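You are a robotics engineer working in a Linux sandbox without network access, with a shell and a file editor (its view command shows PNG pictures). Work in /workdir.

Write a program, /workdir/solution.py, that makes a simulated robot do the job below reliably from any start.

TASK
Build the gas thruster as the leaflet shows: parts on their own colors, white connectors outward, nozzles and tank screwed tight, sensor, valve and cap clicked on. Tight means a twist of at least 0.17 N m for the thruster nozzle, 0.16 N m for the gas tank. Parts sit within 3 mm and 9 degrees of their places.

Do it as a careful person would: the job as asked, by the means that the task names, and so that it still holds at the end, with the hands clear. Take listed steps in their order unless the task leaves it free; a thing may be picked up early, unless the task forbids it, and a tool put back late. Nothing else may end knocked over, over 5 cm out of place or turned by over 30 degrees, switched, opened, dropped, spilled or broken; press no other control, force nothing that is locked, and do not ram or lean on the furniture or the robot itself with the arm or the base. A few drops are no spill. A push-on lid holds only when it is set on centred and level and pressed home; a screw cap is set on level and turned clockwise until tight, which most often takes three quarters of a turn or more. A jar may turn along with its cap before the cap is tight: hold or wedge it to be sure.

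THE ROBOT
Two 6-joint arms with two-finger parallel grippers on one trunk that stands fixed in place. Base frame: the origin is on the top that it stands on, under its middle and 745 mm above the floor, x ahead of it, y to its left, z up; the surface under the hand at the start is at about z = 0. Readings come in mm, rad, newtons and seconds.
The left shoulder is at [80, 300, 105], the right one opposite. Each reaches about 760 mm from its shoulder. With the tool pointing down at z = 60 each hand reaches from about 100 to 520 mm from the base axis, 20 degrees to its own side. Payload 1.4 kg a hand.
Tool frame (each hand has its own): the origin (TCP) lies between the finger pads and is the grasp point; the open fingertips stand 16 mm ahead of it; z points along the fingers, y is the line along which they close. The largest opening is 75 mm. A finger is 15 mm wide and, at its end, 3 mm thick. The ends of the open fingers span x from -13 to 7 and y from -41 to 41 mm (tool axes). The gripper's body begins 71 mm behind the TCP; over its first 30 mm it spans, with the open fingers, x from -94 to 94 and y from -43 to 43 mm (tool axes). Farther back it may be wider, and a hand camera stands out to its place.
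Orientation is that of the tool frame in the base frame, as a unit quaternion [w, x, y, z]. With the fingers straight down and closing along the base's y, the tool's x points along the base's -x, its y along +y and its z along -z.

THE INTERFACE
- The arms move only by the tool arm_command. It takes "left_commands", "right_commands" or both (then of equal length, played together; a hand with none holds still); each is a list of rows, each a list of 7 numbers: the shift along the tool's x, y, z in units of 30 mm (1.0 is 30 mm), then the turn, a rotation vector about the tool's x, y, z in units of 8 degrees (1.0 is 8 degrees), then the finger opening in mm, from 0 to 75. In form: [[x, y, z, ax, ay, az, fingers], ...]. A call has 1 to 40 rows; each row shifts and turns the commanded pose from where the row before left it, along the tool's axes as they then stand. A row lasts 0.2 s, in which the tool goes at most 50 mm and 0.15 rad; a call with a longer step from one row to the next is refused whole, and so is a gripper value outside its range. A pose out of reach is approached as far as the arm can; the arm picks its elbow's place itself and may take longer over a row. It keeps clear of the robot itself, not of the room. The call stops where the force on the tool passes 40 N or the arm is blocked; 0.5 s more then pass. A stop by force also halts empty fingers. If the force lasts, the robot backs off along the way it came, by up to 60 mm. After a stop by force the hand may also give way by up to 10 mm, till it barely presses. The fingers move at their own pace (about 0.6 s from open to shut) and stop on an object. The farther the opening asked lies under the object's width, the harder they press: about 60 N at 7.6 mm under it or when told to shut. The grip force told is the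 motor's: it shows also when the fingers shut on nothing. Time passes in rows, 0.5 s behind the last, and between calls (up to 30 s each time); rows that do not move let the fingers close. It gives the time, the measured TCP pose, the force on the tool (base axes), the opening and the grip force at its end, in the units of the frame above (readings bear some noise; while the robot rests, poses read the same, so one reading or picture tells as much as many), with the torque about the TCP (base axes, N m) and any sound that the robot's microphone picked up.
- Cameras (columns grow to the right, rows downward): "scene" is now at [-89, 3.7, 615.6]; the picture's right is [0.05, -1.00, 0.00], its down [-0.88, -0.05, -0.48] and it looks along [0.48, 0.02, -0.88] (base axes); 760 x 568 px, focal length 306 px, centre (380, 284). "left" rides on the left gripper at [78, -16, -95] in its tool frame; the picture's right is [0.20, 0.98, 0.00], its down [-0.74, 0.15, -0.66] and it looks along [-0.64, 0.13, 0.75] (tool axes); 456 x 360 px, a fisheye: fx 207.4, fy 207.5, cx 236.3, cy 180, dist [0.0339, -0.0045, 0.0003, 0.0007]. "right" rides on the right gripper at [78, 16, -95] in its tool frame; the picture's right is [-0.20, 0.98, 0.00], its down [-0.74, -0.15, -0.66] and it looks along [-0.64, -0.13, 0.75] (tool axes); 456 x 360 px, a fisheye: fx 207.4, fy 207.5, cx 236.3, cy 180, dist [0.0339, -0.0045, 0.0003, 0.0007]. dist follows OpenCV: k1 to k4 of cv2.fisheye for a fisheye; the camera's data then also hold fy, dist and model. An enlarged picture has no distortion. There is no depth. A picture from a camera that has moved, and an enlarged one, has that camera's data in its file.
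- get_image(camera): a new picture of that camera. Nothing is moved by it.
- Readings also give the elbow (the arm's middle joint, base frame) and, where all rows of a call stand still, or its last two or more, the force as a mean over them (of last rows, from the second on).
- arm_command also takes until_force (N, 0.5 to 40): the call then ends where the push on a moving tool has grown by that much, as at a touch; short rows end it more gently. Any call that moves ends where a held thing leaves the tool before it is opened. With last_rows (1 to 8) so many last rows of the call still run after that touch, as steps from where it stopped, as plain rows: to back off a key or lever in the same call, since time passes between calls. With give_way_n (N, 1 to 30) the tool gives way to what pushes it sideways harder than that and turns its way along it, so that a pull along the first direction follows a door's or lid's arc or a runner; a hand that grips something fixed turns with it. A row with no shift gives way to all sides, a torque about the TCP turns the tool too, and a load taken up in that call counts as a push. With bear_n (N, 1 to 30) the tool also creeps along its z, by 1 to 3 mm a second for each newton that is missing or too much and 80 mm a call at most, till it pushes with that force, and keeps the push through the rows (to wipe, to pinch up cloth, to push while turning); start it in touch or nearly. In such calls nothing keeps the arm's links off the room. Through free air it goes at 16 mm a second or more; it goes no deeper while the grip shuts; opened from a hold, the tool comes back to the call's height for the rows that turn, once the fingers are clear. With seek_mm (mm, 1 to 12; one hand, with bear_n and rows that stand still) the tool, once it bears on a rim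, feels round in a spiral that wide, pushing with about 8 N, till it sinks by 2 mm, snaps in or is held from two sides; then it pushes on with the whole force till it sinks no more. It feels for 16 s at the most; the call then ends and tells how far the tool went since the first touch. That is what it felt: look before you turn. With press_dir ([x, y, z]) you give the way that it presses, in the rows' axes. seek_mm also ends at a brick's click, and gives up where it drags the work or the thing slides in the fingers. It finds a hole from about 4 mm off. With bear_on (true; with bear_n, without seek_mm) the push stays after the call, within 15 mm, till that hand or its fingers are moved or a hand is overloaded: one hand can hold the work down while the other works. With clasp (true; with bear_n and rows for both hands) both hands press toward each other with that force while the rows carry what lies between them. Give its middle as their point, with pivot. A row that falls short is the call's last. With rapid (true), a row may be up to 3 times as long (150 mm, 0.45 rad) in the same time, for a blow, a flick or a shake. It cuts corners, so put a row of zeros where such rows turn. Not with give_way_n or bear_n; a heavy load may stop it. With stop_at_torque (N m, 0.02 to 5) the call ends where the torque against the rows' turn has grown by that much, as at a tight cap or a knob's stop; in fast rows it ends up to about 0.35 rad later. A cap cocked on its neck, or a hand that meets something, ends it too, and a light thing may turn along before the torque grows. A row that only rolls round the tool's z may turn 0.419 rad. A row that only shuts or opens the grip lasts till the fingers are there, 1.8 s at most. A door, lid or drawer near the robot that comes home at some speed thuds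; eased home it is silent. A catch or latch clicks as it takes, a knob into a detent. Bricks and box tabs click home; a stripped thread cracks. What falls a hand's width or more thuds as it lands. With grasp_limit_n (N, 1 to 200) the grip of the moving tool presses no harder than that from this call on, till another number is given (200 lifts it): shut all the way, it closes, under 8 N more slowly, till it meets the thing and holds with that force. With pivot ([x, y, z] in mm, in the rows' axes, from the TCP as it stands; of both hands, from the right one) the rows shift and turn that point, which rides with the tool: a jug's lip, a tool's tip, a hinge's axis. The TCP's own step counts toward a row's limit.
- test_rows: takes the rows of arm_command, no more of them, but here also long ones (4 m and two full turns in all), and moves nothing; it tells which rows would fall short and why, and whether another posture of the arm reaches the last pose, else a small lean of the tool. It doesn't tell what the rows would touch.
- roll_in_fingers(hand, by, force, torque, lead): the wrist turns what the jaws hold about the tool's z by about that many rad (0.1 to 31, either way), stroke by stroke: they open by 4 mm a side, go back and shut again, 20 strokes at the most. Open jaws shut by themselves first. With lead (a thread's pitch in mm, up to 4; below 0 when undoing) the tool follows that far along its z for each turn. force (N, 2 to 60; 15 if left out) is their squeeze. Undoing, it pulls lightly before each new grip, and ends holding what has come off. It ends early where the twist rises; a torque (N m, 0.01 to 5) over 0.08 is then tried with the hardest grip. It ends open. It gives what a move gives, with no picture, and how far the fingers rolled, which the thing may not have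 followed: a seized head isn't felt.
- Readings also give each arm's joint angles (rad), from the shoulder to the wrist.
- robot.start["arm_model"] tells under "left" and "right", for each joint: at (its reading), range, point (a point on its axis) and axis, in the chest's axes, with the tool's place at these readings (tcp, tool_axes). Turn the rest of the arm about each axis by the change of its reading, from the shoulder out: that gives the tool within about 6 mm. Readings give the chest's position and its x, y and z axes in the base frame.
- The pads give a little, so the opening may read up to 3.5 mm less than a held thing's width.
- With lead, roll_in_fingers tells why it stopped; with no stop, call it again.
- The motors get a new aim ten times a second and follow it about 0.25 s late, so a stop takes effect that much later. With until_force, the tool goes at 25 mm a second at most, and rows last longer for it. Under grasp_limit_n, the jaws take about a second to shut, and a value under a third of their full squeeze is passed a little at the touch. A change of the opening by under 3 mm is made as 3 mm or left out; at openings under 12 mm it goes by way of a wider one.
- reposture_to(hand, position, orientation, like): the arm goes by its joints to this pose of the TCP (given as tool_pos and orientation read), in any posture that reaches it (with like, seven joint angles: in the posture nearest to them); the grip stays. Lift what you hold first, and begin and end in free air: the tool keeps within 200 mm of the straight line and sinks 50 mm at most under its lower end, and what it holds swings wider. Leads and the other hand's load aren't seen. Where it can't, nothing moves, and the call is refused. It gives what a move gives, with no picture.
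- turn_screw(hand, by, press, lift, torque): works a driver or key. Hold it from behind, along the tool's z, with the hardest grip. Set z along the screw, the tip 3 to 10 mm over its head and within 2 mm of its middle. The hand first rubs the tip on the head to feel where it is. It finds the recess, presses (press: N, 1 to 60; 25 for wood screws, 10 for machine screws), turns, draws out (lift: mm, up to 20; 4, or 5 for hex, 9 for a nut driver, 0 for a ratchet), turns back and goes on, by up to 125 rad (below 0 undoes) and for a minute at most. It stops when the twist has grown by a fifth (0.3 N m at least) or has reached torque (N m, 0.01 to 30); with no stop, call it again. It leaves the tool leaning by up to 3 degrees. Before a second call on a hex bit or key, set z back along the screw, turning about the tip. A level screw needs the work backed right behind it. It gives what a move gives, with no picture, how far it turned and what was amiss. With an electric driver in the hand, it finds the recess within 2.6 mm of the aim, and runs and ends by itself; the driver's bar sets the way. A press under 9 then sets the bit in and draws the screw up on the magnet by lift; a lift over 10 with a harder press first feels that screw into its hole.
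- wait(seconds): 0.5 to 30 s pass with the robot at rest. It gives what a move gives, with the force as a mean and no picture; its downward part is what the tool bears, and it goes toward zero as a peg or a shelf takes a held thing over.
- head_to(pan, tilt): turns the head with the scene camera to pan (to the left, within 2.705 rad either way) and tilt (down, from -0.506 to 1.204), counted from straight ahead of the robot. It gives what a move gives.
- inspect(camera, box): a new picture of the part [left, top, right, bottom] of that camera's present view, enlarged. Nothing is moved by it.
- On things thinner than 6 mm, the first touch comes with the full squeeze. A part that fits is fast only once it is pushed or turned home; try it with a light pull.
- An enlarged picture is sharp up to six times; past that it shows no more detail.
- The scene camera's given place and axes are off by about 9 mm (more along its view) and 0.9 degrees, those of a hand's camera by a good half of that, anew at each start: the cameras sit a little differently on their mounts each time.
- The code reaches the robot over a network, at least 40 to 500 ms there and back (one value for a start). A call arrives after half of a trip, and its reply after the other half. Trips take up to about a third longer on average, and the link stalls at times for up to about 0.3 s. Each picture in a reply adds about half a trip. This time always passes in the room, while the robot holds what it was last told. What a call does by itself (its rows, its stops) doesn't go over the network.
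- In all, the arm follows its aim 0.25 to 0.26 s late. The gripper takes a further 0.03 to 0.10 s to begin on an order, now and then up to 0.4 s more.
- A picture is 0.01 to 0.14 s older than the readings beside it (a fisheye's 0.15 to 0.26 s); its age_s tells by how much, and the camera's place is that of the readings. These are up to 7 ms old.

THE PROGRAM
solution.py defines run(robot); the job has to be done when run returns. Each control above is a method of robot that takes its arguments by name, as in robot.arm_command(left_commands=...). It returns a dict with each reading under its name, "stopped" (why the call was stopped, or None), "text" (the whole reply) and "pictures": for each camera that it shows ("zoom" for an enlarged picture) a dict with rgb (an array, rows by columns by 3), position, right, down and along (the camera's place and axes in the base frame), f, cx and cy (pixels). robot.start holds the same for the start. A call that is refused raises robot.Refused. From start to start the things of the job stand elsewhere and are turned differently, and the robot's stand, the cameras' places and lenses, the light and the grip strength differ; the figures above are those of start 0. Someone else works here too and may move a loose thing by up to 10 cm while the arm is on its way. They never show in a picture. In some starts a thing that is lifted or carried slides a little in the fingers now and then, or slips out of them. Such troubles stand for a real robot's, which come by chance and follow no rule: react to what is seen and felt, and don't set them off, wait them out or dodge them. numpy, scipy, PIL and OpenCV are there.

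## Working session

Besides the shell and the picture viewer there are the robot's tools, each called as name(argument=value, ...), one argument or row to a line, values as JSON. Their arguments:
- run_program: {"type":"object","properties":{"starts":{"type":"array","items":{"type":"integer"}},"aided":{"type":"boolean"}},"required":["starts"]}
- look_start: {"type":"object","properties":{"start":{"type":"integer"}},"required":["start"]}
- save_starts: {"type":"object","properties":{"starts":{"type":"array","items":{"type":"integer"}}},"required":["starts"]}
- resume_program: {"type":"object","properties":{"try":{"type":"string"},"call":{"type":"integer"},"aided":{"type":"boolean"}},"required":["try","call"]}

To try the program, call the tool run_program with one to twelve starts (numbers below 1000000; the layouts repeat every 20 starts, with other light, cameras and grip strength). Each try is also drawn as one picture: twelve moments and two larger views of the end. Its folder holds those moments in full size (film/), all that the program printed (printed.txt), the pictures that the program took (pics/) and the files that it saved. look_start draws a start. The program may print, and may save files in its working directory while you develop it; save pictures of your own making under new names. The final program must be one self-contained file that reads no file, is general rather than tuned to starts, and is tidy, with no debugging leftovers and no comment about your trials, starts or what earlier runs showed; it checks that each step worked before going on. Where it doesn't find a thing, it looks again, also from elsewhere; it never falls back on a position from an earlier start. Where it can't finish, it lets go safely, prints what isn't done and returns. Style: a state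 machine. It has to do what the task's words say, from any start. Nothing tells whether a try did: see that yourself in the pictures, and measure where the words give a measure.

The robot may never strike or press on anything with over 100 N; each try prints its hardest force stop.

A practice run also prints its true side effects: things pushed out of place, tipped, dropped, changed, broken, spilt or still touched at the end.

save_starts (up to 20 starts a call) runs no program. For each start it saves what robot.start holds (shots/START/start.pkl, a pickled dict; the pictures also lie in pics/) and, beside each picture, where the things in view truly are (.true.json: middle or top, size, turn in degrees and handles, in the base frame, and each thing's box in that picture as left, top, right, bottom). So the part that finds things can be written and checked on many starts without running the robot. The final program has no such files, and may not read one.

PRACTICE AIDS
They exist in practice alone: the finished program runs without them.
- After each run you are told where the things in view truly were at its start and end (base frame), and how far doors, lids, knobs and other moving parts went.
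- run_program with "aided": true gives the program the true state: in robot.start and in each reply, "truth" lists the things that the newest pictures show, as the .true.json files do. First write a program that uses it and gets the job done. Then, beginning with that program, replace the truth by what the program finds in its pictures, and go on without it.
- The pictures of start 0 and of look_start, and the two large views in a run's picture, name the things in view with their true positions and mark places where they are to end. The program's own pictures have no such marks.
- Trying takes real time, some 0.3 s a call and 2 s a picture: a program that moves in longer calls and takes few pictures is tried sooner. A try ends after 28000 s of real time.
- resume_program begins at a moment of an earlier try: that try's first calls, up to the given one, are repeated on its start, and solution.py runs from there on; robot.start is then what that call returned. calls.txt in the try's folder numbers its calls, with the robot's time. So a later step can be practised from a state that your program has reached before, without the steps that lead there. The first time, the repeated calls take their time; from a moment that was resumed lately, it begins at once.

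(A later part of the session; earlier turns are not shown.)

```bash
cd /workdir; cat src/80_planning.py
```

```text
# ---------------------------------------------------------------- planning

TOOL_DOWN = pose(matrix=np.diag([-1.0, 1.0, -1.0]))
SPINS = 24  # ways round a round part that are tried
TILT_STEP = 9
RAISED = [(-0.1, 1.6, 1.05, math.pi / 2), (-0.35, 1.6, 1.45, math.pi / 2)]  # the middle joints, to swing round with
PARKED = np.array([0.0, -0.72, 2.0, 1.4, math.pi / 2, 0.0])
STROKE_COST = 5.0  # the most that a pose within a screwing stroke may cost
LEG_COST = 5.0  # of setting a part down and taking it anew
FAR = 620.0  # a part beyond this that cannot be gripped is drawn nearer before the assembly grows in the way
DRAG, DRAG_DEPTH = 100.0, 16.0  # how far a part is drawn, and how far under its top the fingertips then aim


@dataclass(frozen=True)
class Grasp:
    """The tool at a part. Angles are in degrees; with a tilt above 0 the camera sinks."""
    kind: Kind
    level: float
    depth: float
    tilt: int
    spin: int
    slant: int = 0  # by so much the closing fingers turn a coil

    @property
    def across(self):
        """Whether the fingers close on a coil's connector."""
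        return not self.kind.round and self.spin % 180 != 0

    @property
    def width(self):
        return 33 if self.across else self.kind.width

    @property
    def opening(self):
        return self.width + 12 + abs(self.slant) // 4

    @property
    def point(self):
        return np.array([4.5 * self.across, 0, self.level])

    def frame(self):
        return (upright(*self.point, math.radians(self.spin + self.slant)) @ TOOL_DOWN
                @ pose(matrix=rotation((0, -math.radians(self.tilt), 0))) @ pose((0, 0, -self.depth)))

    def family(self, lean=0):
        """Grasps of one family hold a part alike."""
        return self.level, self.depth, (self.tilt + lean) % 360, 0 if self.kind.round else self.spin


@dataclass
class Touch:
    """The shut fingertips just over a part, in place of a grasp."""
    frame: np.ndarray
    opening = 0


@functools.cache
def grasps_for(kind, purpose):
    """The grasps with which to "take", "set" down or "fit" a kind of part."""
    spins = range(0, 360, 360 // SPINS if kind.round else 90)
    if purpose == "fit":
        choices = kind.levels[:1 if kind.round else 2], [PADS], range(-36, 46, TILT_STEP), spins
    else:
        slants = (0, -20, 20) if purpose == "take" and not kind.round else (0,)
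        choices = kind.levels, [PADS, TIPS], range(-180, 180, TILT_STEP), spins, slants
    return [Grasp(kind, *choice) for choice in itertools.product(*choices)]


@dataclass
class Hold:
    """An arm's way to hold a part at a place."""
    arm: Arm
    grasp: Grasp
    place: np.ndarray
    way: np.ndarray  # the shift that takes the fingers clear
    cost: float
    seat: Seat = None
    stroke: float = 0.0  # how far the part can be turned clockwise from there

    @property
    def tool(self):
        return self.place @ self.grasp.frame

    @property
    def opening(self):
        return self.grasp.opening - (4 if self.seat else 0)


def find_holds(world, kind, place, purpose, part=None, seat=None):
    """The best hold of each arm and family at a place, which may be that of a part or a seat."""
    grasps = grasps_for(kind, purpose)
    tools = place @ np.array([grasp.frame for grasp in grasps])
    openings = np.array([grasp.opening - (4 if seat else 0) for grasp in grasps])
    usable = (np.abs(tools[:, 2, 1]) < 0.12) & (tools[:, 2, 2] < -0.5)
    top = carry(place, (0, 0, kind.height / 2))[2] + max(kind.height, kind.width) / 2
    ways = 8 * UP - tools[:, :3, 2] * np.minimum(top - tools[:, 2, 3:] + 26, 70)
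    if seat:
        ways[:] = max(seat.entry, kind.height - kind.levels[0] + 22) * UP
    tilts, holds = np.degrees(np.arccos(np.clip(-tools[:, 2, 2], -1, 1))), {}
    for arm in world.rig.arms:
        if np.linalg.norm(place[:3, 3] - arm.chain.foot) > 790:
            continue
        costs, obstacles = np.full(len(grasps), np.inf), world.obstacles(arm, [part])
        for opening in set(openings[usable]):
            group = usable & (openings == opening)
            costs[group] = rate_ways(arm, tools[group], ways[group], opening, obstacles)
        for index in np.flatnonzero(np.isfinite(costs)):
            grasp, stroke = grasps[index], 0
            cost = costs[index] + (tilts[index] / (seat.lean if seat else 30)) ** 1.5 + 2 * grasp.across
            cost += 0.5 * (grasp.level != kind.levels[0]) + 2 * (grasp.depth != PADS) + 3 * (grasp.slant != 0)
            cost += world.snag_cost(tools[index])
            if seat and seat.pitch:
                ahead = costs[index - index % SPINS + (index - np.arange(1, 15)) % SPINS]
                stroke = int(np.argmin(np.append(ahead < STROKE_COST, False)))
                cost += 16 / stroke + np.mean(ahead[:stroke]) / 2 if stroke > 1 else np.inf
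            key = (arm, grasp.family())
            if cost < (holds[key].cost if key in holds else np.inf):
                holds[key] = Hold(arm, grasp, place, ways[index], cost, seat, stroke * math.tau / SPINS)
    return holds


def rate_ways(arm, tools, ways, opening, obstacles):
    """What it costs to move the tool from each pose along its way; infinite where it cannot."""
    costs, live = np.zeros(len(tools)), np.arange(len(tools))
    for part in (0, 1, 0.5):
        poses = tools[live].copy()
        poses[:, :3, 3] += part * ways[live]
        joints, room = arm.solve(poses)
        live, joints, room = live[room > 0.07], joints[room > 0.07], room[room > 0.07]
        if len(live) == 0:
            break
        gap = gaps(arm, joints, opening, obstacles)
        cost = 0.08 / room + 0.3 * np.maximum(1.1 - joints[:, 2], 0) / (joints[:, 2] - 0.2) * 4
        cost += 3 * np.exp(-np.maximum(gap[:, 1:], 0) / 5).sum(1) + 0.05 * joints[:, 5] ** 2
        costs[live] = np.maximum(costs[live], cost)
        live = live[gap.min(1) > 1.5]
    result = np.full(len(tools), np.inf)
    result[live] = costs[live]
    return result


def room_at(world, points):
    """How far points of the table are from anything that is known or was seen there."""
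    room = np.min([bulk.distance(points) for bulk in world.bulks()], 0)
    return np.minimum(room, cKDTree(CELLS[~world.bare]).query(points)[0] + 15) * world.covers(points, 0)


def free_spots(world):
    """Clear spots on the table that suit the one arm, the other and both."""
    feet = np.array([arm.chain.foot for arm in world.rig.arms])
    points = grid(np.arange(100, 640, 30), np.arange(-630, 640, 30), [10.0])
    room = room_at(world, points)
    points, room = points[room > 50], room[room > 50]
    awkward = np.abs(np.linalg.norm(points[:, None] - feet, axis=-1) - 400) ** 2 / 300
    spots = []
    for scores in (np.minimum(room, 130) - part for part in (awkward.max(1), *awkward.T) for _ in range(2)):
        for spot in spots:
            scores[np.linalg.norm(points - spot, axis=1) < 90] = -np.inf
        if np.isfinite(scores).any():
            spots.append(points[np.argmax(scores)])
    return spots


@dataclass
class Leg:
    """A part's next journey: how it is taken, and how it is then fitted or set down."""
    part: Thing
    take: Hold
    leave: Hold
    cost: float = 0.0
    tries: int = 0  # at entering the seat
    spin: int = None  # the side from which the part counts as held

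    def adopt(self, hold):
        """A round part is alike from all sides, so let it count as held from the side that a hold has."""
        if self.part.kind.round:
            turn = (self.take.grasp.spin if self.spin is None else self.spin) - hold.grasp.spin
            hold.arm.grip, self.spin = hold.arm.grip @ upright(0, 0, 0, math.radians(turn)), hold.grasp.spin


def plan_leg(world, seats):
    """The first leg of the cheapest way to bring a part to one of these seats."""
    for part in world.loose_parts:
        far = all(np.linalg.norm(part.centre - arm.chain.foot) > FAR for arm in world.rig.arms)
        if far and not find_holds(world, part.kind, part.frame, "take", part):
            with contextlib.suppress(Trouble):
                return plan_drag(world, [part])
    takes, onward = {}, {}
    for seat in seats:
        ends = onward.setdefault(seat.kind, {})
        for key, hold in find_holds(world, seat.kind, world.manifold.frame @ seat.home, "fit", seat=seat).items():
            ends[key] = min(ends.get(key, (np.inf,)), (hold.cost, hold), key=lambda end: end[0])
    for part in world.parts:
        if part.kind in onward and part.seat is None:
            takes[part] = find_holds(world, part.kind, part.frame, "take", part)

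    def cheapest():
        legs = [Leg(part, hold, onward[part.kind][key][1], hold.cost + onward[part.kind][key][0])
                for part, holds in takes.items() for key, hold in holds.items() if key in onward[part.kind]]
        return min(legs, key=lambda leg: leg.cost, default=Leg(None, None, None, np.inf))

    for lying in (False, True):
        for kind, ends in onward.items():
            least = min((cost for cost, _ in ends.values()), default=np.inf)
            if cheapest().cost > least + LEG_COST + (30 if lying else 4):
                extend_by_stops(find_stops(world, kind, lying), ends)
    return cheapest() if cheapest().part else plan_drag(world, takes)


def plan_drag(world, parts):
    """How to draw one of these parts, which lie too far off or too close to something, to a better place."""
    legs = []
    for part, arm, angle in itertools.product(parts, world.rig.arms, np.arange(12) * math.tau / 12):
        shift, balls = DRAG * heading(angle), carry(part.frame, part_balls(part.kind)[:, :3])
        swept = balls + np.linspace(0, 1, 8)[:, None, None] * shift
        room = np.min([bulk.distance(swept).min(1) for bulk in world.bulks([part])], 0)
        if room.min() < min(room[0] - 1, 10):
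            continue
        tools, costs = touches(arm, part, balls, heading(angle))
        low, ways = pose(-DRAG_DEPTH * UP) @ tools, 25 * UP - 40 * tools[:, :3, 2]
        obstacles, goal = world.obstacles(arm, [part]), part.centre + shift
        costs += np.maximum(*(rate_ways(arm, low, way, 0, obstacles) for way in (ways, 0 * ways + shift)))
        costs += abs(np.linalg.norm(goal - arm.chain.foot) - 400) / 10 - min(room_at(world, goal[None])[0], 70) / 8
        for index in np.flatnonzero(np.isfinite(costs)):
            touch = Touch(inverse(part.frame) @ tools[index])
            holds = [Hold(arm, touch, place, ways[index], 0.0) for place in (part.frame, shifted(part.frame, shift))]
            legs.append(Leg(part, *holds, costs[index] + world.snag_cost(tools[index])))
    if not legs:
        raise Lost(next(iter(parts)), "cannot be got at where it seems to be")
    return min(legs, key=lambda leg: leg.cost)


def touches(arm, part, balls, along):
    """Poses with the fingertips just over a part's back, or over a collar's inside, and their costs."""
    back = along * (np.max((part.centre - balls) @ along) + 7)
    points = [part.centre - back] + [part.centre + 14 * along] * (part.kind is COLLAR and not part.turns)
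    bearing, top = math.atan2(*(part.centre - arm.chain.foot)[1::-1]), balls[:, 2].max() + 4
    angles = np.radians(grid((0, 25, 45, 54, 63), range(-90, 91, 45), range(-40, 41, 20)))
    tools = [upright(*point[:2], top, bearing + turn) @ TOOL_DOWN @ pose(matrix=rotation((0, -lean, 0)))
             @ upright(0, 0, -16, roll) for point in points for lean, roll, turn in angles]
    return np.array(tools), np.concatenate([np.abs(angles) @ (1, 0, 2) + 15 * index for index in range(len(points))])


def plan_regrip(world, part, seat):
    """How to take hold again of a part that is on its seat."""
    holds = find_holds(world, part.kind, part.frame, "fit", part, seat)
    if not holds:
        raise Trouble(f"the {part.kind.name} cannot be gripped on its seat")
    hold = min(holds.values(), key=lambda one: one.cost)
    return Leg(part, hold, hold)


def plan_stop(world, leg):
    """Where to set down the part of a leg that cannot be gone on with."""
    key = leg.take.arm, leg.take.grasp.family()
    holds = [stop[key] for stop in find_stops(world, leg.part.kind, False) if key in stop]
    return min(holds, key=lambda hold: hold.cost, default=leg.take)


def find_stops(world, kind, lying):
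    """For places where a part may be set down, maybe also on its side, the holds that it has there."""
    rests = [np.eye(4)] + lying * resting_poses(kind)[1:2 if kind.round else 3]
    return [find_holds(world, kind, upright(spot[0], spot[1], 0, yaw) @ rest, "set")
            for spot in free_spots(world) for rest in rests
            for yaw in np.arange(1 if kind.round and rest[2, 2] > 0.7 else 6) * math.tau / 6]


def extend_by_stops(stops, onward):
    """Add the holds that lead on by way of setting the part down."""
    for _ in range(3):
        for holds in stops:
            rest = LEG_COST + min((hold.cost + onward[key][0] for key, hold in holds.items() if key in onward),
                                  default=np.inf)
            for hold, lean in itertools.product(holds.values(), (0, -TILT_STEP, TILT_STEP)):
                key, cost = (hold.arm, hold.grasp.family(lean)), hold.cost + rest + 3 * (lean != 0)
                if cost < onward.get(key, (np.inf,))[0]:
                    onward[key] = cost, hold


def rows_between(arm, first, last):
    """Postures from one to the other, close enough for a row each, easing in and out."""
    probes = first + np.linspace(0, 1, 9)[:, None] * (last - first)
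    tools = arm.chain.forward(probes)[0]
    twists = np.array([difference(after, before) for before, after in zip(tools, tools[1:])])
    rows = 8 * max(np.linalg.norm(twists[:, :3], axis=1).max() / 38,
                   np.linalg.norm(twists[:, 3:], axis=1).max() / 0.135, 0.01)
    speeds = np.array([0.5, *np.ones(max(0, math.ceil(rows) - 1)), 0.5])
    return first + (np.cumsum(speeds) / speeds.sum())[:, None] * (last - first)


def escapes(arm, joints):
    """Postures that lie higher and nearer to the arm's foot than this one."""
    tool = arm.forward(joints)[0]
    outward = unit((tool[:3, 3] - arm.chain.foot) * (1, 1, 0))
    poses = [nudged(tool, np.concatenate([rise * UP - back * outward, lean * np.cross(outward, UP)]))
             for rise, back, lean in ((30, 0, 0), (65, 0, 0), (105, 0, 0), (40, 30, 0.1), (75, 40, 0.25),
                                      (120, 20, 0.4), (110, 110, 0.1), (70, 150, -0.15), (60, -40, 0))]
    postures, room = arm.solve(poses)
    return [joints, *postures[room > 0.05], *np.array([[joints[0], *middle, joints[5]] for middle in RAISED])]


def plan_path(world, arm, goal):
    """Postures, one a row, that take the arm and its load to the goal clear of everything."""
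    obstacles, load = world.obstacles(arm), load_balls(arm)
    opening = max(arm.opening, arm.reading("finger_gap"))
    start = arm.joints
    ends = arm.forward(np.array([start, goal]))[0][:, :3, 3]
    end_gaps = gaps(arm, np.array([start, goal]), opening, obstacles, load)

    def is_free(first, last, margin):
        postures = rows_between(arm, first, last)
        postures = np.vstack([postures, (postures + np.vstack([first, postures[:-1]])) / 2])
        away = np.linalg.norm(arm.forward(postures)[0][:, None, :3, 3] - ends, axis=-1)
        needed = np.minimum((end_gaps - 1.5 + away[..., None] / 8).min(1), margin)
        needed[:, 1] = np.minimum(needed[:, 1], 4)
        return (gaps(arm, postures, opening, obstacles, load) >= needed).all()

    for margin in (28, 18, 9):
        if is_free(start, goal, margin):
            return rows_between(arm, start, goal)
        outs = [way for way in escapes(arm, start) if is_free(start, way, margin)]
        ins = [way for way in escapes(arm, goal) if is_free(way, goal, margin)]
        routes = [[start, out, back, goal] for out in outs for back in ins]
        for route in sorted(routes, key=lambda stops: np.abs(np.diff(stops, axis=0)[:, :5]).sum()):
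            if is_free(route[1], route[2], margin):
                return np.vstack([rows_between(arm, first, last) for first, last in zip(route, route[1:])
                                  if first is not last])
    raise Trouble(f"the {arm.name} arm finds no clear way")


def viewpoints(world, arm, count):
    """Postures, as unlike each other as may be, from which the hand's camera sees the manifold."""
    centre = world.manifold.centre
    toward = centre - arm.chain.foot
    poses = []
    for turn, reach, tilt, lean, roll in itertools.product(
            (-0.6, -0.3, 0, 0.3, 0.6), (190, 260, 330, 400, 470), (0, 0.35, 0.7), (-0.3, 0, 0.3),
            (-1.5, -0.7, 0, 0.7, 1.5)):
        bearing = math.atan2(toward[1], toward[0]) + turn
        frame = upright(*(arm.chain.foot + reach * heading(bearing))[:2], 135, bearing) @ TOOL_DOWN
        poses.append(frame @ pose(matrix=rotation((0, -tilt, 0)) @ rotation((lean, 0, 0)) @ rotation((0, 0, roll))))
    poses = np.array(poses)
    cameras = poses @ arm.mount
    local = np.einsum("nij,ni->nj", cameras[:, :3, :3], centre - cameras[:, :3, 3])
    distance, pixels = np.linalg.norm(local, axis=1), arm.lens.project(local)
    rim = 207 * 75 / distance
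    seen = (np.abs(pixels[:, 0] - 236) + rim < 170) & (pixels[:, 1] - rim > 20) & (pixels[:, 1] + rim < 205)
    seen &= world.covers(poses[:, :3, 3], 40)
    joints, room = arm.solve(poses[seen])
    joints, distance = joints[room > 0.1], distance[seen][room > 0.1]
    clear = gaps(arm, joints, arm.opening, world.obstacles(arm), horizon=40)
    clear = (clear[:, 2:].min(1) > 30) & (clear[:, 1] > 10)
    joints, distance = joints[clear], distance[clear]
    if len(joints) == 0:
        raise Trouble(f"the {arm.name} hand finds no view of the manifold")
    chosen, joints = [joints[np.argmin(distance)]], joints[distance <= max(330, np.sort(distance)[:25].max())]
    while len(chosen) < count:
        apart = np.linalg.norm((joints[:, None] - chosen) * (2, 1, 1, 1, 2, 0.7), axis=-1).min(1)
        chosen.append(joints[np.argmax(apart)])
    return [chosen[0], *sorted(chosen[1:], key=lambda posture: posture[5])]
```

```bash
cd /workdir; cat src/30_vision.py src/60_world.py
```

```text
# ---------------------------------------------------------------- vision

EDGE_NOISE = 1.5  # pixels, allowing for neighbouring samples erring alike


class Picture:
    """A picture with its camera; the frame's axes are right, down and along the view."""

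    def __init__(self, data):
        self.rgb = cv2.GaussianBlur(np.asarray(data["rgb"], np.float32), (0, 0), 0.8)
        self.size = np.array(self.rgb.shape[1::-1])
        self.lens, self.frame = Lens(data), camera_frame(data)
        self.blurs, self.masks = {}, {}

    @property
    def eye(self):
        return self.frame[:3, 3]

    def project(self, points):
        return self.lens.project(carry(inverse(self.frame), points))

    def rays(self, pixels):
        return self.lens.rays(pixels) @ self.frame[:3, :3].T

    def on_level(self, pixels, height):
        rays = self.rays(pixels)
        return self.eye + rays * (height - self.eye[2]) / np.minimum(rays[..., 2:], -1e-3)

    def shows(self, pixels, border=3):
        return np.all((pixels > border) & (pixels < self.size - border), -1)

    def sample(self, pixels, image=None):
        places = (pixels.reshape(-1, pixels.shape[-2], 2) - 0.5).astype(np.float32)
        values = cv2.remap(self.rgb if image is None else image, places, None, cv2.INTER_LINEAR,
                           borderMode=cv2.BORDER_REPLICATE)
        return values.reshape(*pixels.shape[:-1], -1)

    def tints(self):
        """Hue, saturation and value against the colour of the surroundings."""
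        ground = cv2.medianBlur(np.uint8(cv2.resize(self.rgb, None, fx=0.125, fy=0.125)), 21)
        ground = cv2.resize(cv2.blur(np.float32(ground), (5, 5)), self.size) + 4
        return cv2.cvtColor((self.rgb + 4) / ground, cv2.COLOR_RGB2HSV)

    def mask(self, tint):
        if tint not in self.masks:
            hue, saturation, _ = np.moveaxis(self.tints, -1, 0)
            near = np.abs((hue - tint.hue + 180) % 360 - 180) < tint.width
            self.masks[tint] = np.uint8(near & (saturation > tint.saturation))
        return self.masks[tint]

    def blurred(self, blur):
        if blur not in self.blurs:
            self.blurs[blur] = cv2.GaussianBlur(self.rgb, (0, 0), blur)
        return self.blurs[blur]

    def trace(self, shape, frame, blockers):
        """A shape's edges here: points, normals, contrasts, pixels and pixels per mm of normal."""
        points, normals, contrasts = shape.edges(frame, self.eye, blockers)
        pixels = self.project(points)
        steps = (self.project(points + 0.1 * normals) - pixels) / 0.1
        keep = self.shows(pixels)
        return points[keep], normals[keep], contrasts[keep], pixels[keep], steps[keep]


class Lens:
    def __init__(self, data):
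        self.focal, self.centre = data["f"], np.array([data["cx"], data["cy"]])
        self.bend = np.array(data["dist"]) if data.get("model") == "fisheye" else None

    def project(self, points):
        flat, depth = points[..., :2], points[..., 2:]
        if self.bend is None:
            return self.centre + self.focal * flat / np.maximum(depth, 1e-3)
        angle = np.arctan2(np.linalg.norm(flat, axis=-1, keepdims=True), depth)
        return self.centre + self.focal * unit(flat) * self.bent(angle)

    def bent(self, angle):
        return angle * np.polyval([*self.bend[::-1], 1], angle ** 2)

    def rays(self, pixels):
        flat = (np.asarray(pixels, float) - self.centre) / self.focal
        if self.bend is None:
            return unit(np.concatenate([flat, np.ones_like(flat[..., :1])], -1))
        angles = np.linspace(0, 1.7, 200)
        angle = np.interp(np.linalg.norm(flat, axis=-1, keepdims=True), self.bent(angles), angles)
        return np.concatenate([unit(flat) * np.sin(angle), np.cos(angle)], -1)


def camera_frame(data):
    axes = np.array([data["right"], data["down"], data["along"]], float).T
    return pose(data["position"], Rotation.from_matrix(axes).as_matrix())


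def edge_strength(slopes, levels, contrasts):
    """How well colour slopes across edges agree with their contrasts, relative to the light."""
    signed = -np.sum(slopes * contrasts, -1)
    strength = np.where(contrasts.any(-1), signed, 0.55 * np.linalg.norm(slopes, axis=-1))
    return strength / (levels + 40)


def search(picture, shape, frame, radius, blockers=(), blur=2.0):
    """Slide the shape over the level it stands on, by up to radius; gives best pose and score."""
    points, _, contrasts, pixels, steps = picture.trace(shape, frame, blockers)
    if len(points) < 12:
        return frame, 0.0
    pick = np.linspace(0, len(points) - 1, min(len(points), 160)).astype(int)
    points, contrasts, across = points[pick], contrasts[pick], unit(steps[pick])
    spacing = max(blur / np.median(np.linalg.norm(steps, axis=1)), radius / 30)
    blur = max(blur, 0.6 * spacing * np.median(np.linalg.norm(steps, axis=1)))
    ticks = np.arange(-radius, radius + spacing, spacing)
    shifts = np.array([(x, y, 0) for x in ticks for y in ticks if math.hypot(x, y) <= radius])
    image = picture.blurred(round(2 * blur) / 2)
    pixels = picture.project(points + shifts[:, None])
    outer, inner = (picture.sample(pixels + s * blur * across, image) for s in (1, -1))
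    strength = edge_strength(outer - inner, (outer + inner).mean(-1) / 2, contrasts)
    scores = np.mean(np.tanh(np.maximum(strength, 0) / 0.15) * picture.shows(pixels), 1)
    return shifted(frame, shifts[np.argmax(scores)]), float(scores.max())


def find_edges(picture, pixels, across, contrasts, window):
    """For each edge sample: how many pixels off the nearest clear edge lies, and its strength."""
    offsets = np.arange(-window - 3, window + 3.1, 0.5)
    lines = pixels[:, None] + offsets[:, None] * across[:, None]
    sideways = (across[:, ::-1] * (-1.5, 1.5))[:, None]
    colours = sum(picture.sample(lines + k * sideways) for k in (-1, 0, 1)) / 3
    slopes = 2 * gaussian_filter1d(colours, 1.5, axis=1, order=1)
    strength = edge_strength(slopes, colours.mean((1, 2))[:, None], contrasts[:, None])[:, 5:-5]
    offsets, rows = offsets[5:-5], np.arange(len(pixels))
    before, here, after = strength[:, :-2], strength[:, 1:-1], strength[:, 2:]
    peaks = np.where((here >= before) & (here > after), here, 0)
    best = np.argmax(np.sqrt(np.maximum(peaks, 0)) * np.exp(-0.8 * (offsets[1:-1] / window) ** 2), 1)
    before, here, after = before[rows, best], here[rows, best], after[rows, best]
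    fine = 0.25 * (before - after) / np.minimum(before - 2 * here + after, -1e-9)
    return offsets[best + 1] + np.clip(fine, -0.5, 0.5), peaks[rows, best]


@dataclass
class Fit:
    frame: np.ndarray
    information: np.ndarray
    support: float  # the share of the edge samples that are found
    count: int  # how many those are

    @property
    def evidence(self):
        """The samples found beyond those that chance would give."""
        return self.count * (1 - 0.3 / max(self.support, 0.01))


def fit(picture, shape, frame, deviation, blockers, windows, prior=None):
    """Settle a shape's edges on those of a picture; deviation is that of the prior pose."""
    prior = frame if prior is None else prior
    stiffness = np.diag(1 / deviation ** 2)
    for window in windows:
        points, normals, contrasts, pixels, steps = picture.trace(shape, frame, blockers)
        if len(points) == 0:
            return Fit(frame, np.zeros((6, 6)), 0.0, 0)
        offsets, strength = find_edges(picture, pixels, unit(steps), contrasts, window)
        levers = np.hstack([normals, np.cross(points - frame[:3, 3], normals)])
        gains, trust = levers * np.linalg.norm(steps, axis=1)[:, None], np.clip((strength - 0.008) / 0.025, 0, 1)
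        pull, twist = stiffness @ difference(prior, frame), np.zeros(6)
        for scale in np.geomspace(window, max(0.25 * window, 0.9), 8):
            weights = trust / (1 + ((offsets - gains @ twist) / scale) ** 2) ** 2
            weighted = gains.T * weights / EDGE_NOISE ** 2
            twist = np.linalg.solve(weighted @ gains + stiffness, weighted @ offsets + pull)
        frame = nudged(frame, twist)
    agree = trust * (np.abs(offsets - gains @ twist) < 1.2)
    return Fit(frame, weighted @ gains, float(agree.mean()), int(agree.sum()))


# ---------------------------------------------------------------- the world

CELLS = grid(np.arange(-150, 900, 15), np.arange(-960, 961, 15), [0.0])  # of the table
OWN_PLACES = [(1, 0.3), (1, 0.5), (1, 0.75), (2, 0), (2, 0.25), (2, 0.5), (2, 0.75)]  # joint, share of its link
OWN_RADII = np.array([62, 63, 45, 42, 42, 46, 40, 35, 25])  # round the arm's stand and those places
BODY = np.array([-44, 0, -115, 1])  # a point of the tool that the robot keeps off the arm's stand
PALM = np.array([[-38, 0, -54, 1], [17, 0, -76, 1]])  # and those that it keeps off its trunk
TRUNK = np.array([-45, 0, 107])
POLE = [column(53, 0, 90), column(25, 0, 520).at(pose(90 * UP, rotation((0, -0.34, 0))))]  # that carries the head


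class Thing:
    """The manifold, the leaflet or a part. A loose one has its x, y and yaw in the belief."""

    def __init__(self, world, kind, frame, deviation=40.0, merit=1.0):
        self.world, self.kind, self.merit = world, kind, merit
        self.put(frame, deviation)

    def put(self, frame, deviation):
        self.seat = None  # its pose on the manifold, once it sits there
        self.screwed = 0.0  # how far it has been turned down its thread
        level = frame[:3, 0] if abs(frame[2, 0]) < 0.7 else np.cross(frame[:3, 1], UP)
        place = [frame[0, 3], frame[1, 3], math.atan2(level[1], level[0])]
        self.rest = inverse(self.placed(place, np.eye(4))) @ frame
        self.world.rig.belief.reset(self, place, self.deviation(deviation))

    @property
    def turns(self):
        """Whether it looks different when it is turned on the spot."""
        return not self.kind.round or (self.seat is None and abs(self.rest[2, 2]) < 0.7)

    def deviation(self, distance):
        return [distance, distance, distance / 40 if self.turns else 1e-6]

    def loosen(self, distance):
        self.world.rig.belief.loosen(self, self.deviation(distance))

    @property
    def doubt(self):
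        """How far from where it is believed to be it is looked for."""
        return float(np.clip(6 + 2.5 * self.world.rig.belief.deviation(self)[:2].max(), 12, 30))

    def placed(self, place, rest):
        return upright(place[0], place[1], 0, place[2]) @ rest

    @property
    def holder(self):
        return next((arm for arm in self.world.rig.arms if arm.load is self), None)

    @property
    def frame(self):
        if self.holder:
            return self.holder.tool @ self.holder.grip
        if self.seat is not None:
            return self.world.manifold.frame @ self.seat
        return self.placed(self.world.rig.belief[self], self.rest)

    @property
    def centre(self):
        return carry(self.frame, (0, 0, min(self.kind.height, 30 + self.kind.height / 4) / 2))


class World:
    """What is known of the things on the table."""

    def __init__(self, rig):
        self.rig, self.manifold, self.leaflet, self.parts = rig, None, None, []
        self.bare = np.zeros(len(CELLS), bool)  # the cells in which nothing was seen
        self.seen = []  # points where parts have stood
        self.tumbled = set()  # kinds of which a part may have fallen over
        self.misses = []  # points where a part was not when the hand came for it
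        self.snags = []  # poses of the tool with which something went wrong

    @property
    def things(self):
        return [thing for thing in (self.manifold, self.leaflet) if thing] + self.parts

    @property
    def loose_parts(self):
        return [part for part in self.parts if part.seat is None]

    def lacking(self, merit=0.0):
        """The kinds of which not all parts are known, with at least this merit."""
        return {kind for kind, count in KIT.items()
                if sum(part.kind is kind and part.merit > merit for part in self.parts) < count}

    def forget(self, part):
        """Strike out a part that is not where it was; it may have fallen over."""
        self.misses.append(part.centre)
        self.tumbled.add(part.kind)
        self.parts.remove(part)

    def snag_cost(self, tool):
        """What speaks against a pose of the tool: that much the same has gone wrong before."""
        count = sum(np.all(np.abs(difference(tool, snag)) < spread(12, 12)) for snag in self.snags)
        return 6 * count if count < 3 else np.inf

    def covers(self, points, margin):
        """Which points lie over the stretch of table between the arms and the kit, or within margin."""
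        corners = [arm.chain.foot for arm in self.rig.arms] + self.seen + [thing.centre for thing in self.things]
        planes = ConvexHull(np.array(corners)[:, :2]).equations
        return (points[:, :2] @ planes[:, :2].T + planes[:, 2]).max(1) < margin

    def assembly(self):
        """The manifold with all that sits on it."""
        return Group([(MANIFOLD.shape, np.eye(4))]
                     + [(part.kind.shape, part.seat) for part in self.parts if part.seat is not None])

    def blockers(self, camera, point=None, size=0.0, ignoring=()):
        """What may hide something of that size at a point from a camera; with no point, anything."""
        eye, found = camera.view[:3, 3], []
        for thing in self.things:
            off = thing.centre - eye
            if point is not None:
                off = off - (point - eye) * np.clip(off @ (point - eye) / np.sum((point - eye) ** 2), 0, 1)
            if thing not in ignoring and (point is None or np.linalg.norm(off) < 0.8 * (size + thing.kind.size) + 15):
                found.append((thing.kind.shape, thing.frame))
        for arm in self.rig.arms:
            found += arm.blockers() if arm is camera else [(Shape([Balls(limb_balls(arm))]), np.eye(4))]
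        return found

    def blockers_of(self, camera, thing):
        together = [part for part in self.parts if part.seat is not None] if thing is self.manifold else []
        return self.blockers(camera, thing.centre, thing.kind.size, [thing, *together])

    def bulks(self, ignoring=()):
        return POLE + [bulk.at(thing.frame) for thing in self.things for bulk in thing.kind.bulks
                                if thing not in ignoring and not thing.holder]

    def obstacles(self, arm, ignoring=()):
        bulks = self.bulks(ignoring)
        for other in self.rig.arms:
            if other is not arm:
                bulks += [column(r + 30, z - r - 30, z + r + 30, (x, y)) for x, y, z, r in limb_balls(other) if r > 17]
                bulks.append(column(80, 0, 150, other.chain.foot[:2]))
        return bulks

    def observe(self, picture, thing, found):
        """Take a sighting into the belief; gives the thing's pose as that picture has it."""
        seen = inverse(picture.frame) @ found.frame
        lever = np.eye(6)
        lever[:3, 3:] = -np.cross(np.eye(3), found.frame[:3, 3] - picture.eye)
        noise = np.linalg.inv(found.information + np.diag(spread(1e-4, 1)))
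        noise += lever @ np.diag(spread(0.5, 0.12) ** 2) @ lever.T
        if thing is not self.manifold:
            sight = np.concatenate([found.frame[:3, 3] - picture.eye, np.zeros(3)])
            noise += np.outer(sight, sight) * 0.012 ** 2 + np.diag(spread(0.2, 2.5) ** 2)

        def residual(errors, place):
            return difference(picture.locate(errors) @ seen, thing.placed(place, thing.rest))

        if not self.rig.belief.update([picture.camera, thing], residual, noise):
            thing.loosen(40)
            if not self.rig.belief.update([picture.camera, thing], residual, noise, gate=45):
                return None
        picture.frame = picture.locate(picture.camera.errors)
        return picture.frame @ seen


def load_balls(arm):
    """Balls over what the hand holds, in the tool's frame."""
    if arm.load is None:
        return None
    balls = part_balls(arm.load.kind)
    return np.hstack([carry(arm.grip, balls[:, :3]), balls[:, 3:]])


def link_balls(points):
    """For each posture's joint points, balls (x, y, z, radius) that fill an arm from shoulder to wrist."""
    shoulder, elbow, wrist, knuckle = np.moveaxis(points[:, 1:5], 1, 0)
    side, along = unit(np.cross(elbow - shoulder, wrist - elbow)), unit(wrist - elbow)
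    crook = elbow + 14 * along + 58 * np.cross(along, side)
    motor = knuckle + 50 * np.cross(unit(knuckle - wrist), side)
    centres = [*np.linspace(shoulder, elbow, 7)[1:], *np.linspace(crook, wrist, 7), knuckle, motor]
    radii = [36, 36, 36, 36, 40, 46, 46, 42, 38, 36, 36, 36, 42, 42, 38]
    return np.dstack([np.stack(centres, 1), np.tile(radii, (len(points), 1))])


def tool_balls(arm, tools, opening, load=None):
    """For each pose of the tool, balls that fill the hand and a load's balls."""
    local = hand_balls(opening, arm.mount)
    local = local if load is None else np.vstack([load, local])
    centres = local[:, :3] @ tools[:, :3, :3].transpose(0, 2, 1) + tools[:, None, :3, 3]
    return np.dstack([centres, np.tile(local[:, 3], (len(tools), 1))])


def limb_balls(arm):
    """Balls that fill an arm as it stands, from its foot to its fingers."""
    tools, points = arm.forward(arm.joints[None])
    stand = np.column_stack([np.linspace(arm.chain.foot + 30 * UP, points[0, 1], 3), (38, 36, 32)])
    return np.vstack([stand, link_balls(points)[0], tool_balls(arm, tools, arm.reading("finger_gap"))[0]])


def own_gaps(arm, tools, points, hand):
    """For each posture, how far the hand's balls are from the room that the robot keeps round itself."""
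    stand = np.broadcast_to(arm.chain.foot + [[0, 0, 35], [0, 0, 105]], (len(tools), 2, 3))
    links = [points[:, joint] * (1 - part) + points[:, joint + 1] * part for joint, part in OWN_PLACES]
    own, hand = np.concatenate([stand, np.stack(links, 1)], 1), hand[:, hand[0, :, 3] > 5]
    apart = np.linalg.norm(hand[:, :, None, :3] - own[:, None], axis=-1) - hand[..., 3:] - OWN_RADII
    body = (tools @ BODY)[:, :3] - arm.chain.foot
    palm = (tools @ PALM.T)[:, :3].transpose(0, 2, 1) - TRUNK
    palm[..., 2] = np.maximum(palm[..., 2], 0)
    return np.min([apart.min((1, 2)), np.linalg.norm(palm, axis=-1).min(1) - 126,
                   corner_distance(np.hypot(body[:, 0], body[:, 1]) - 148, body[:, 2] - 270)], 0)


def gaps(arm, joints, opening, obstacles, load=None, horizon=30.0):
    """For each posture, the gaps to the table, to the arm itself and to each obstacle."""
    tools, points = arm.forward(joints)
    hand = tool_balls(arm, tools, opening, load)
    balls = np.concatenate([link_balls(points), hand], 1)
    centres, radii = balls[..., :3], balls[0, :, 3]
    result = np.full((len(joints), 2 + len(obstacles)), horizon)
    wobble = np.clip(np.linalg.norm(centres - tools[:, None, :3, 3], axis=-1) / 9 - 4, 0, 12)  # by errors of angle
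    result[:, 0] = (centres[..., 2] - np.where(radii > 2, radii + wobble, 0)).min(1)
    result[:, 1] = own_gaps(arm, tools, points, hand)
    middles = (centres.min(0) + centres.max(0)) / 2
    reaches = np.linalg.norm(centres - middles, axis=-1).max(0) + radii + horizon
    for index, bulk in enumerate(obstacles):
        near = bulk.distance(middles) < reaches
        if near.any():
            result[:, 2 + index] = (bulk.distance(centres[:, near]) - radii[near]).min(1)
    return np.minimum(result, horizon)
```

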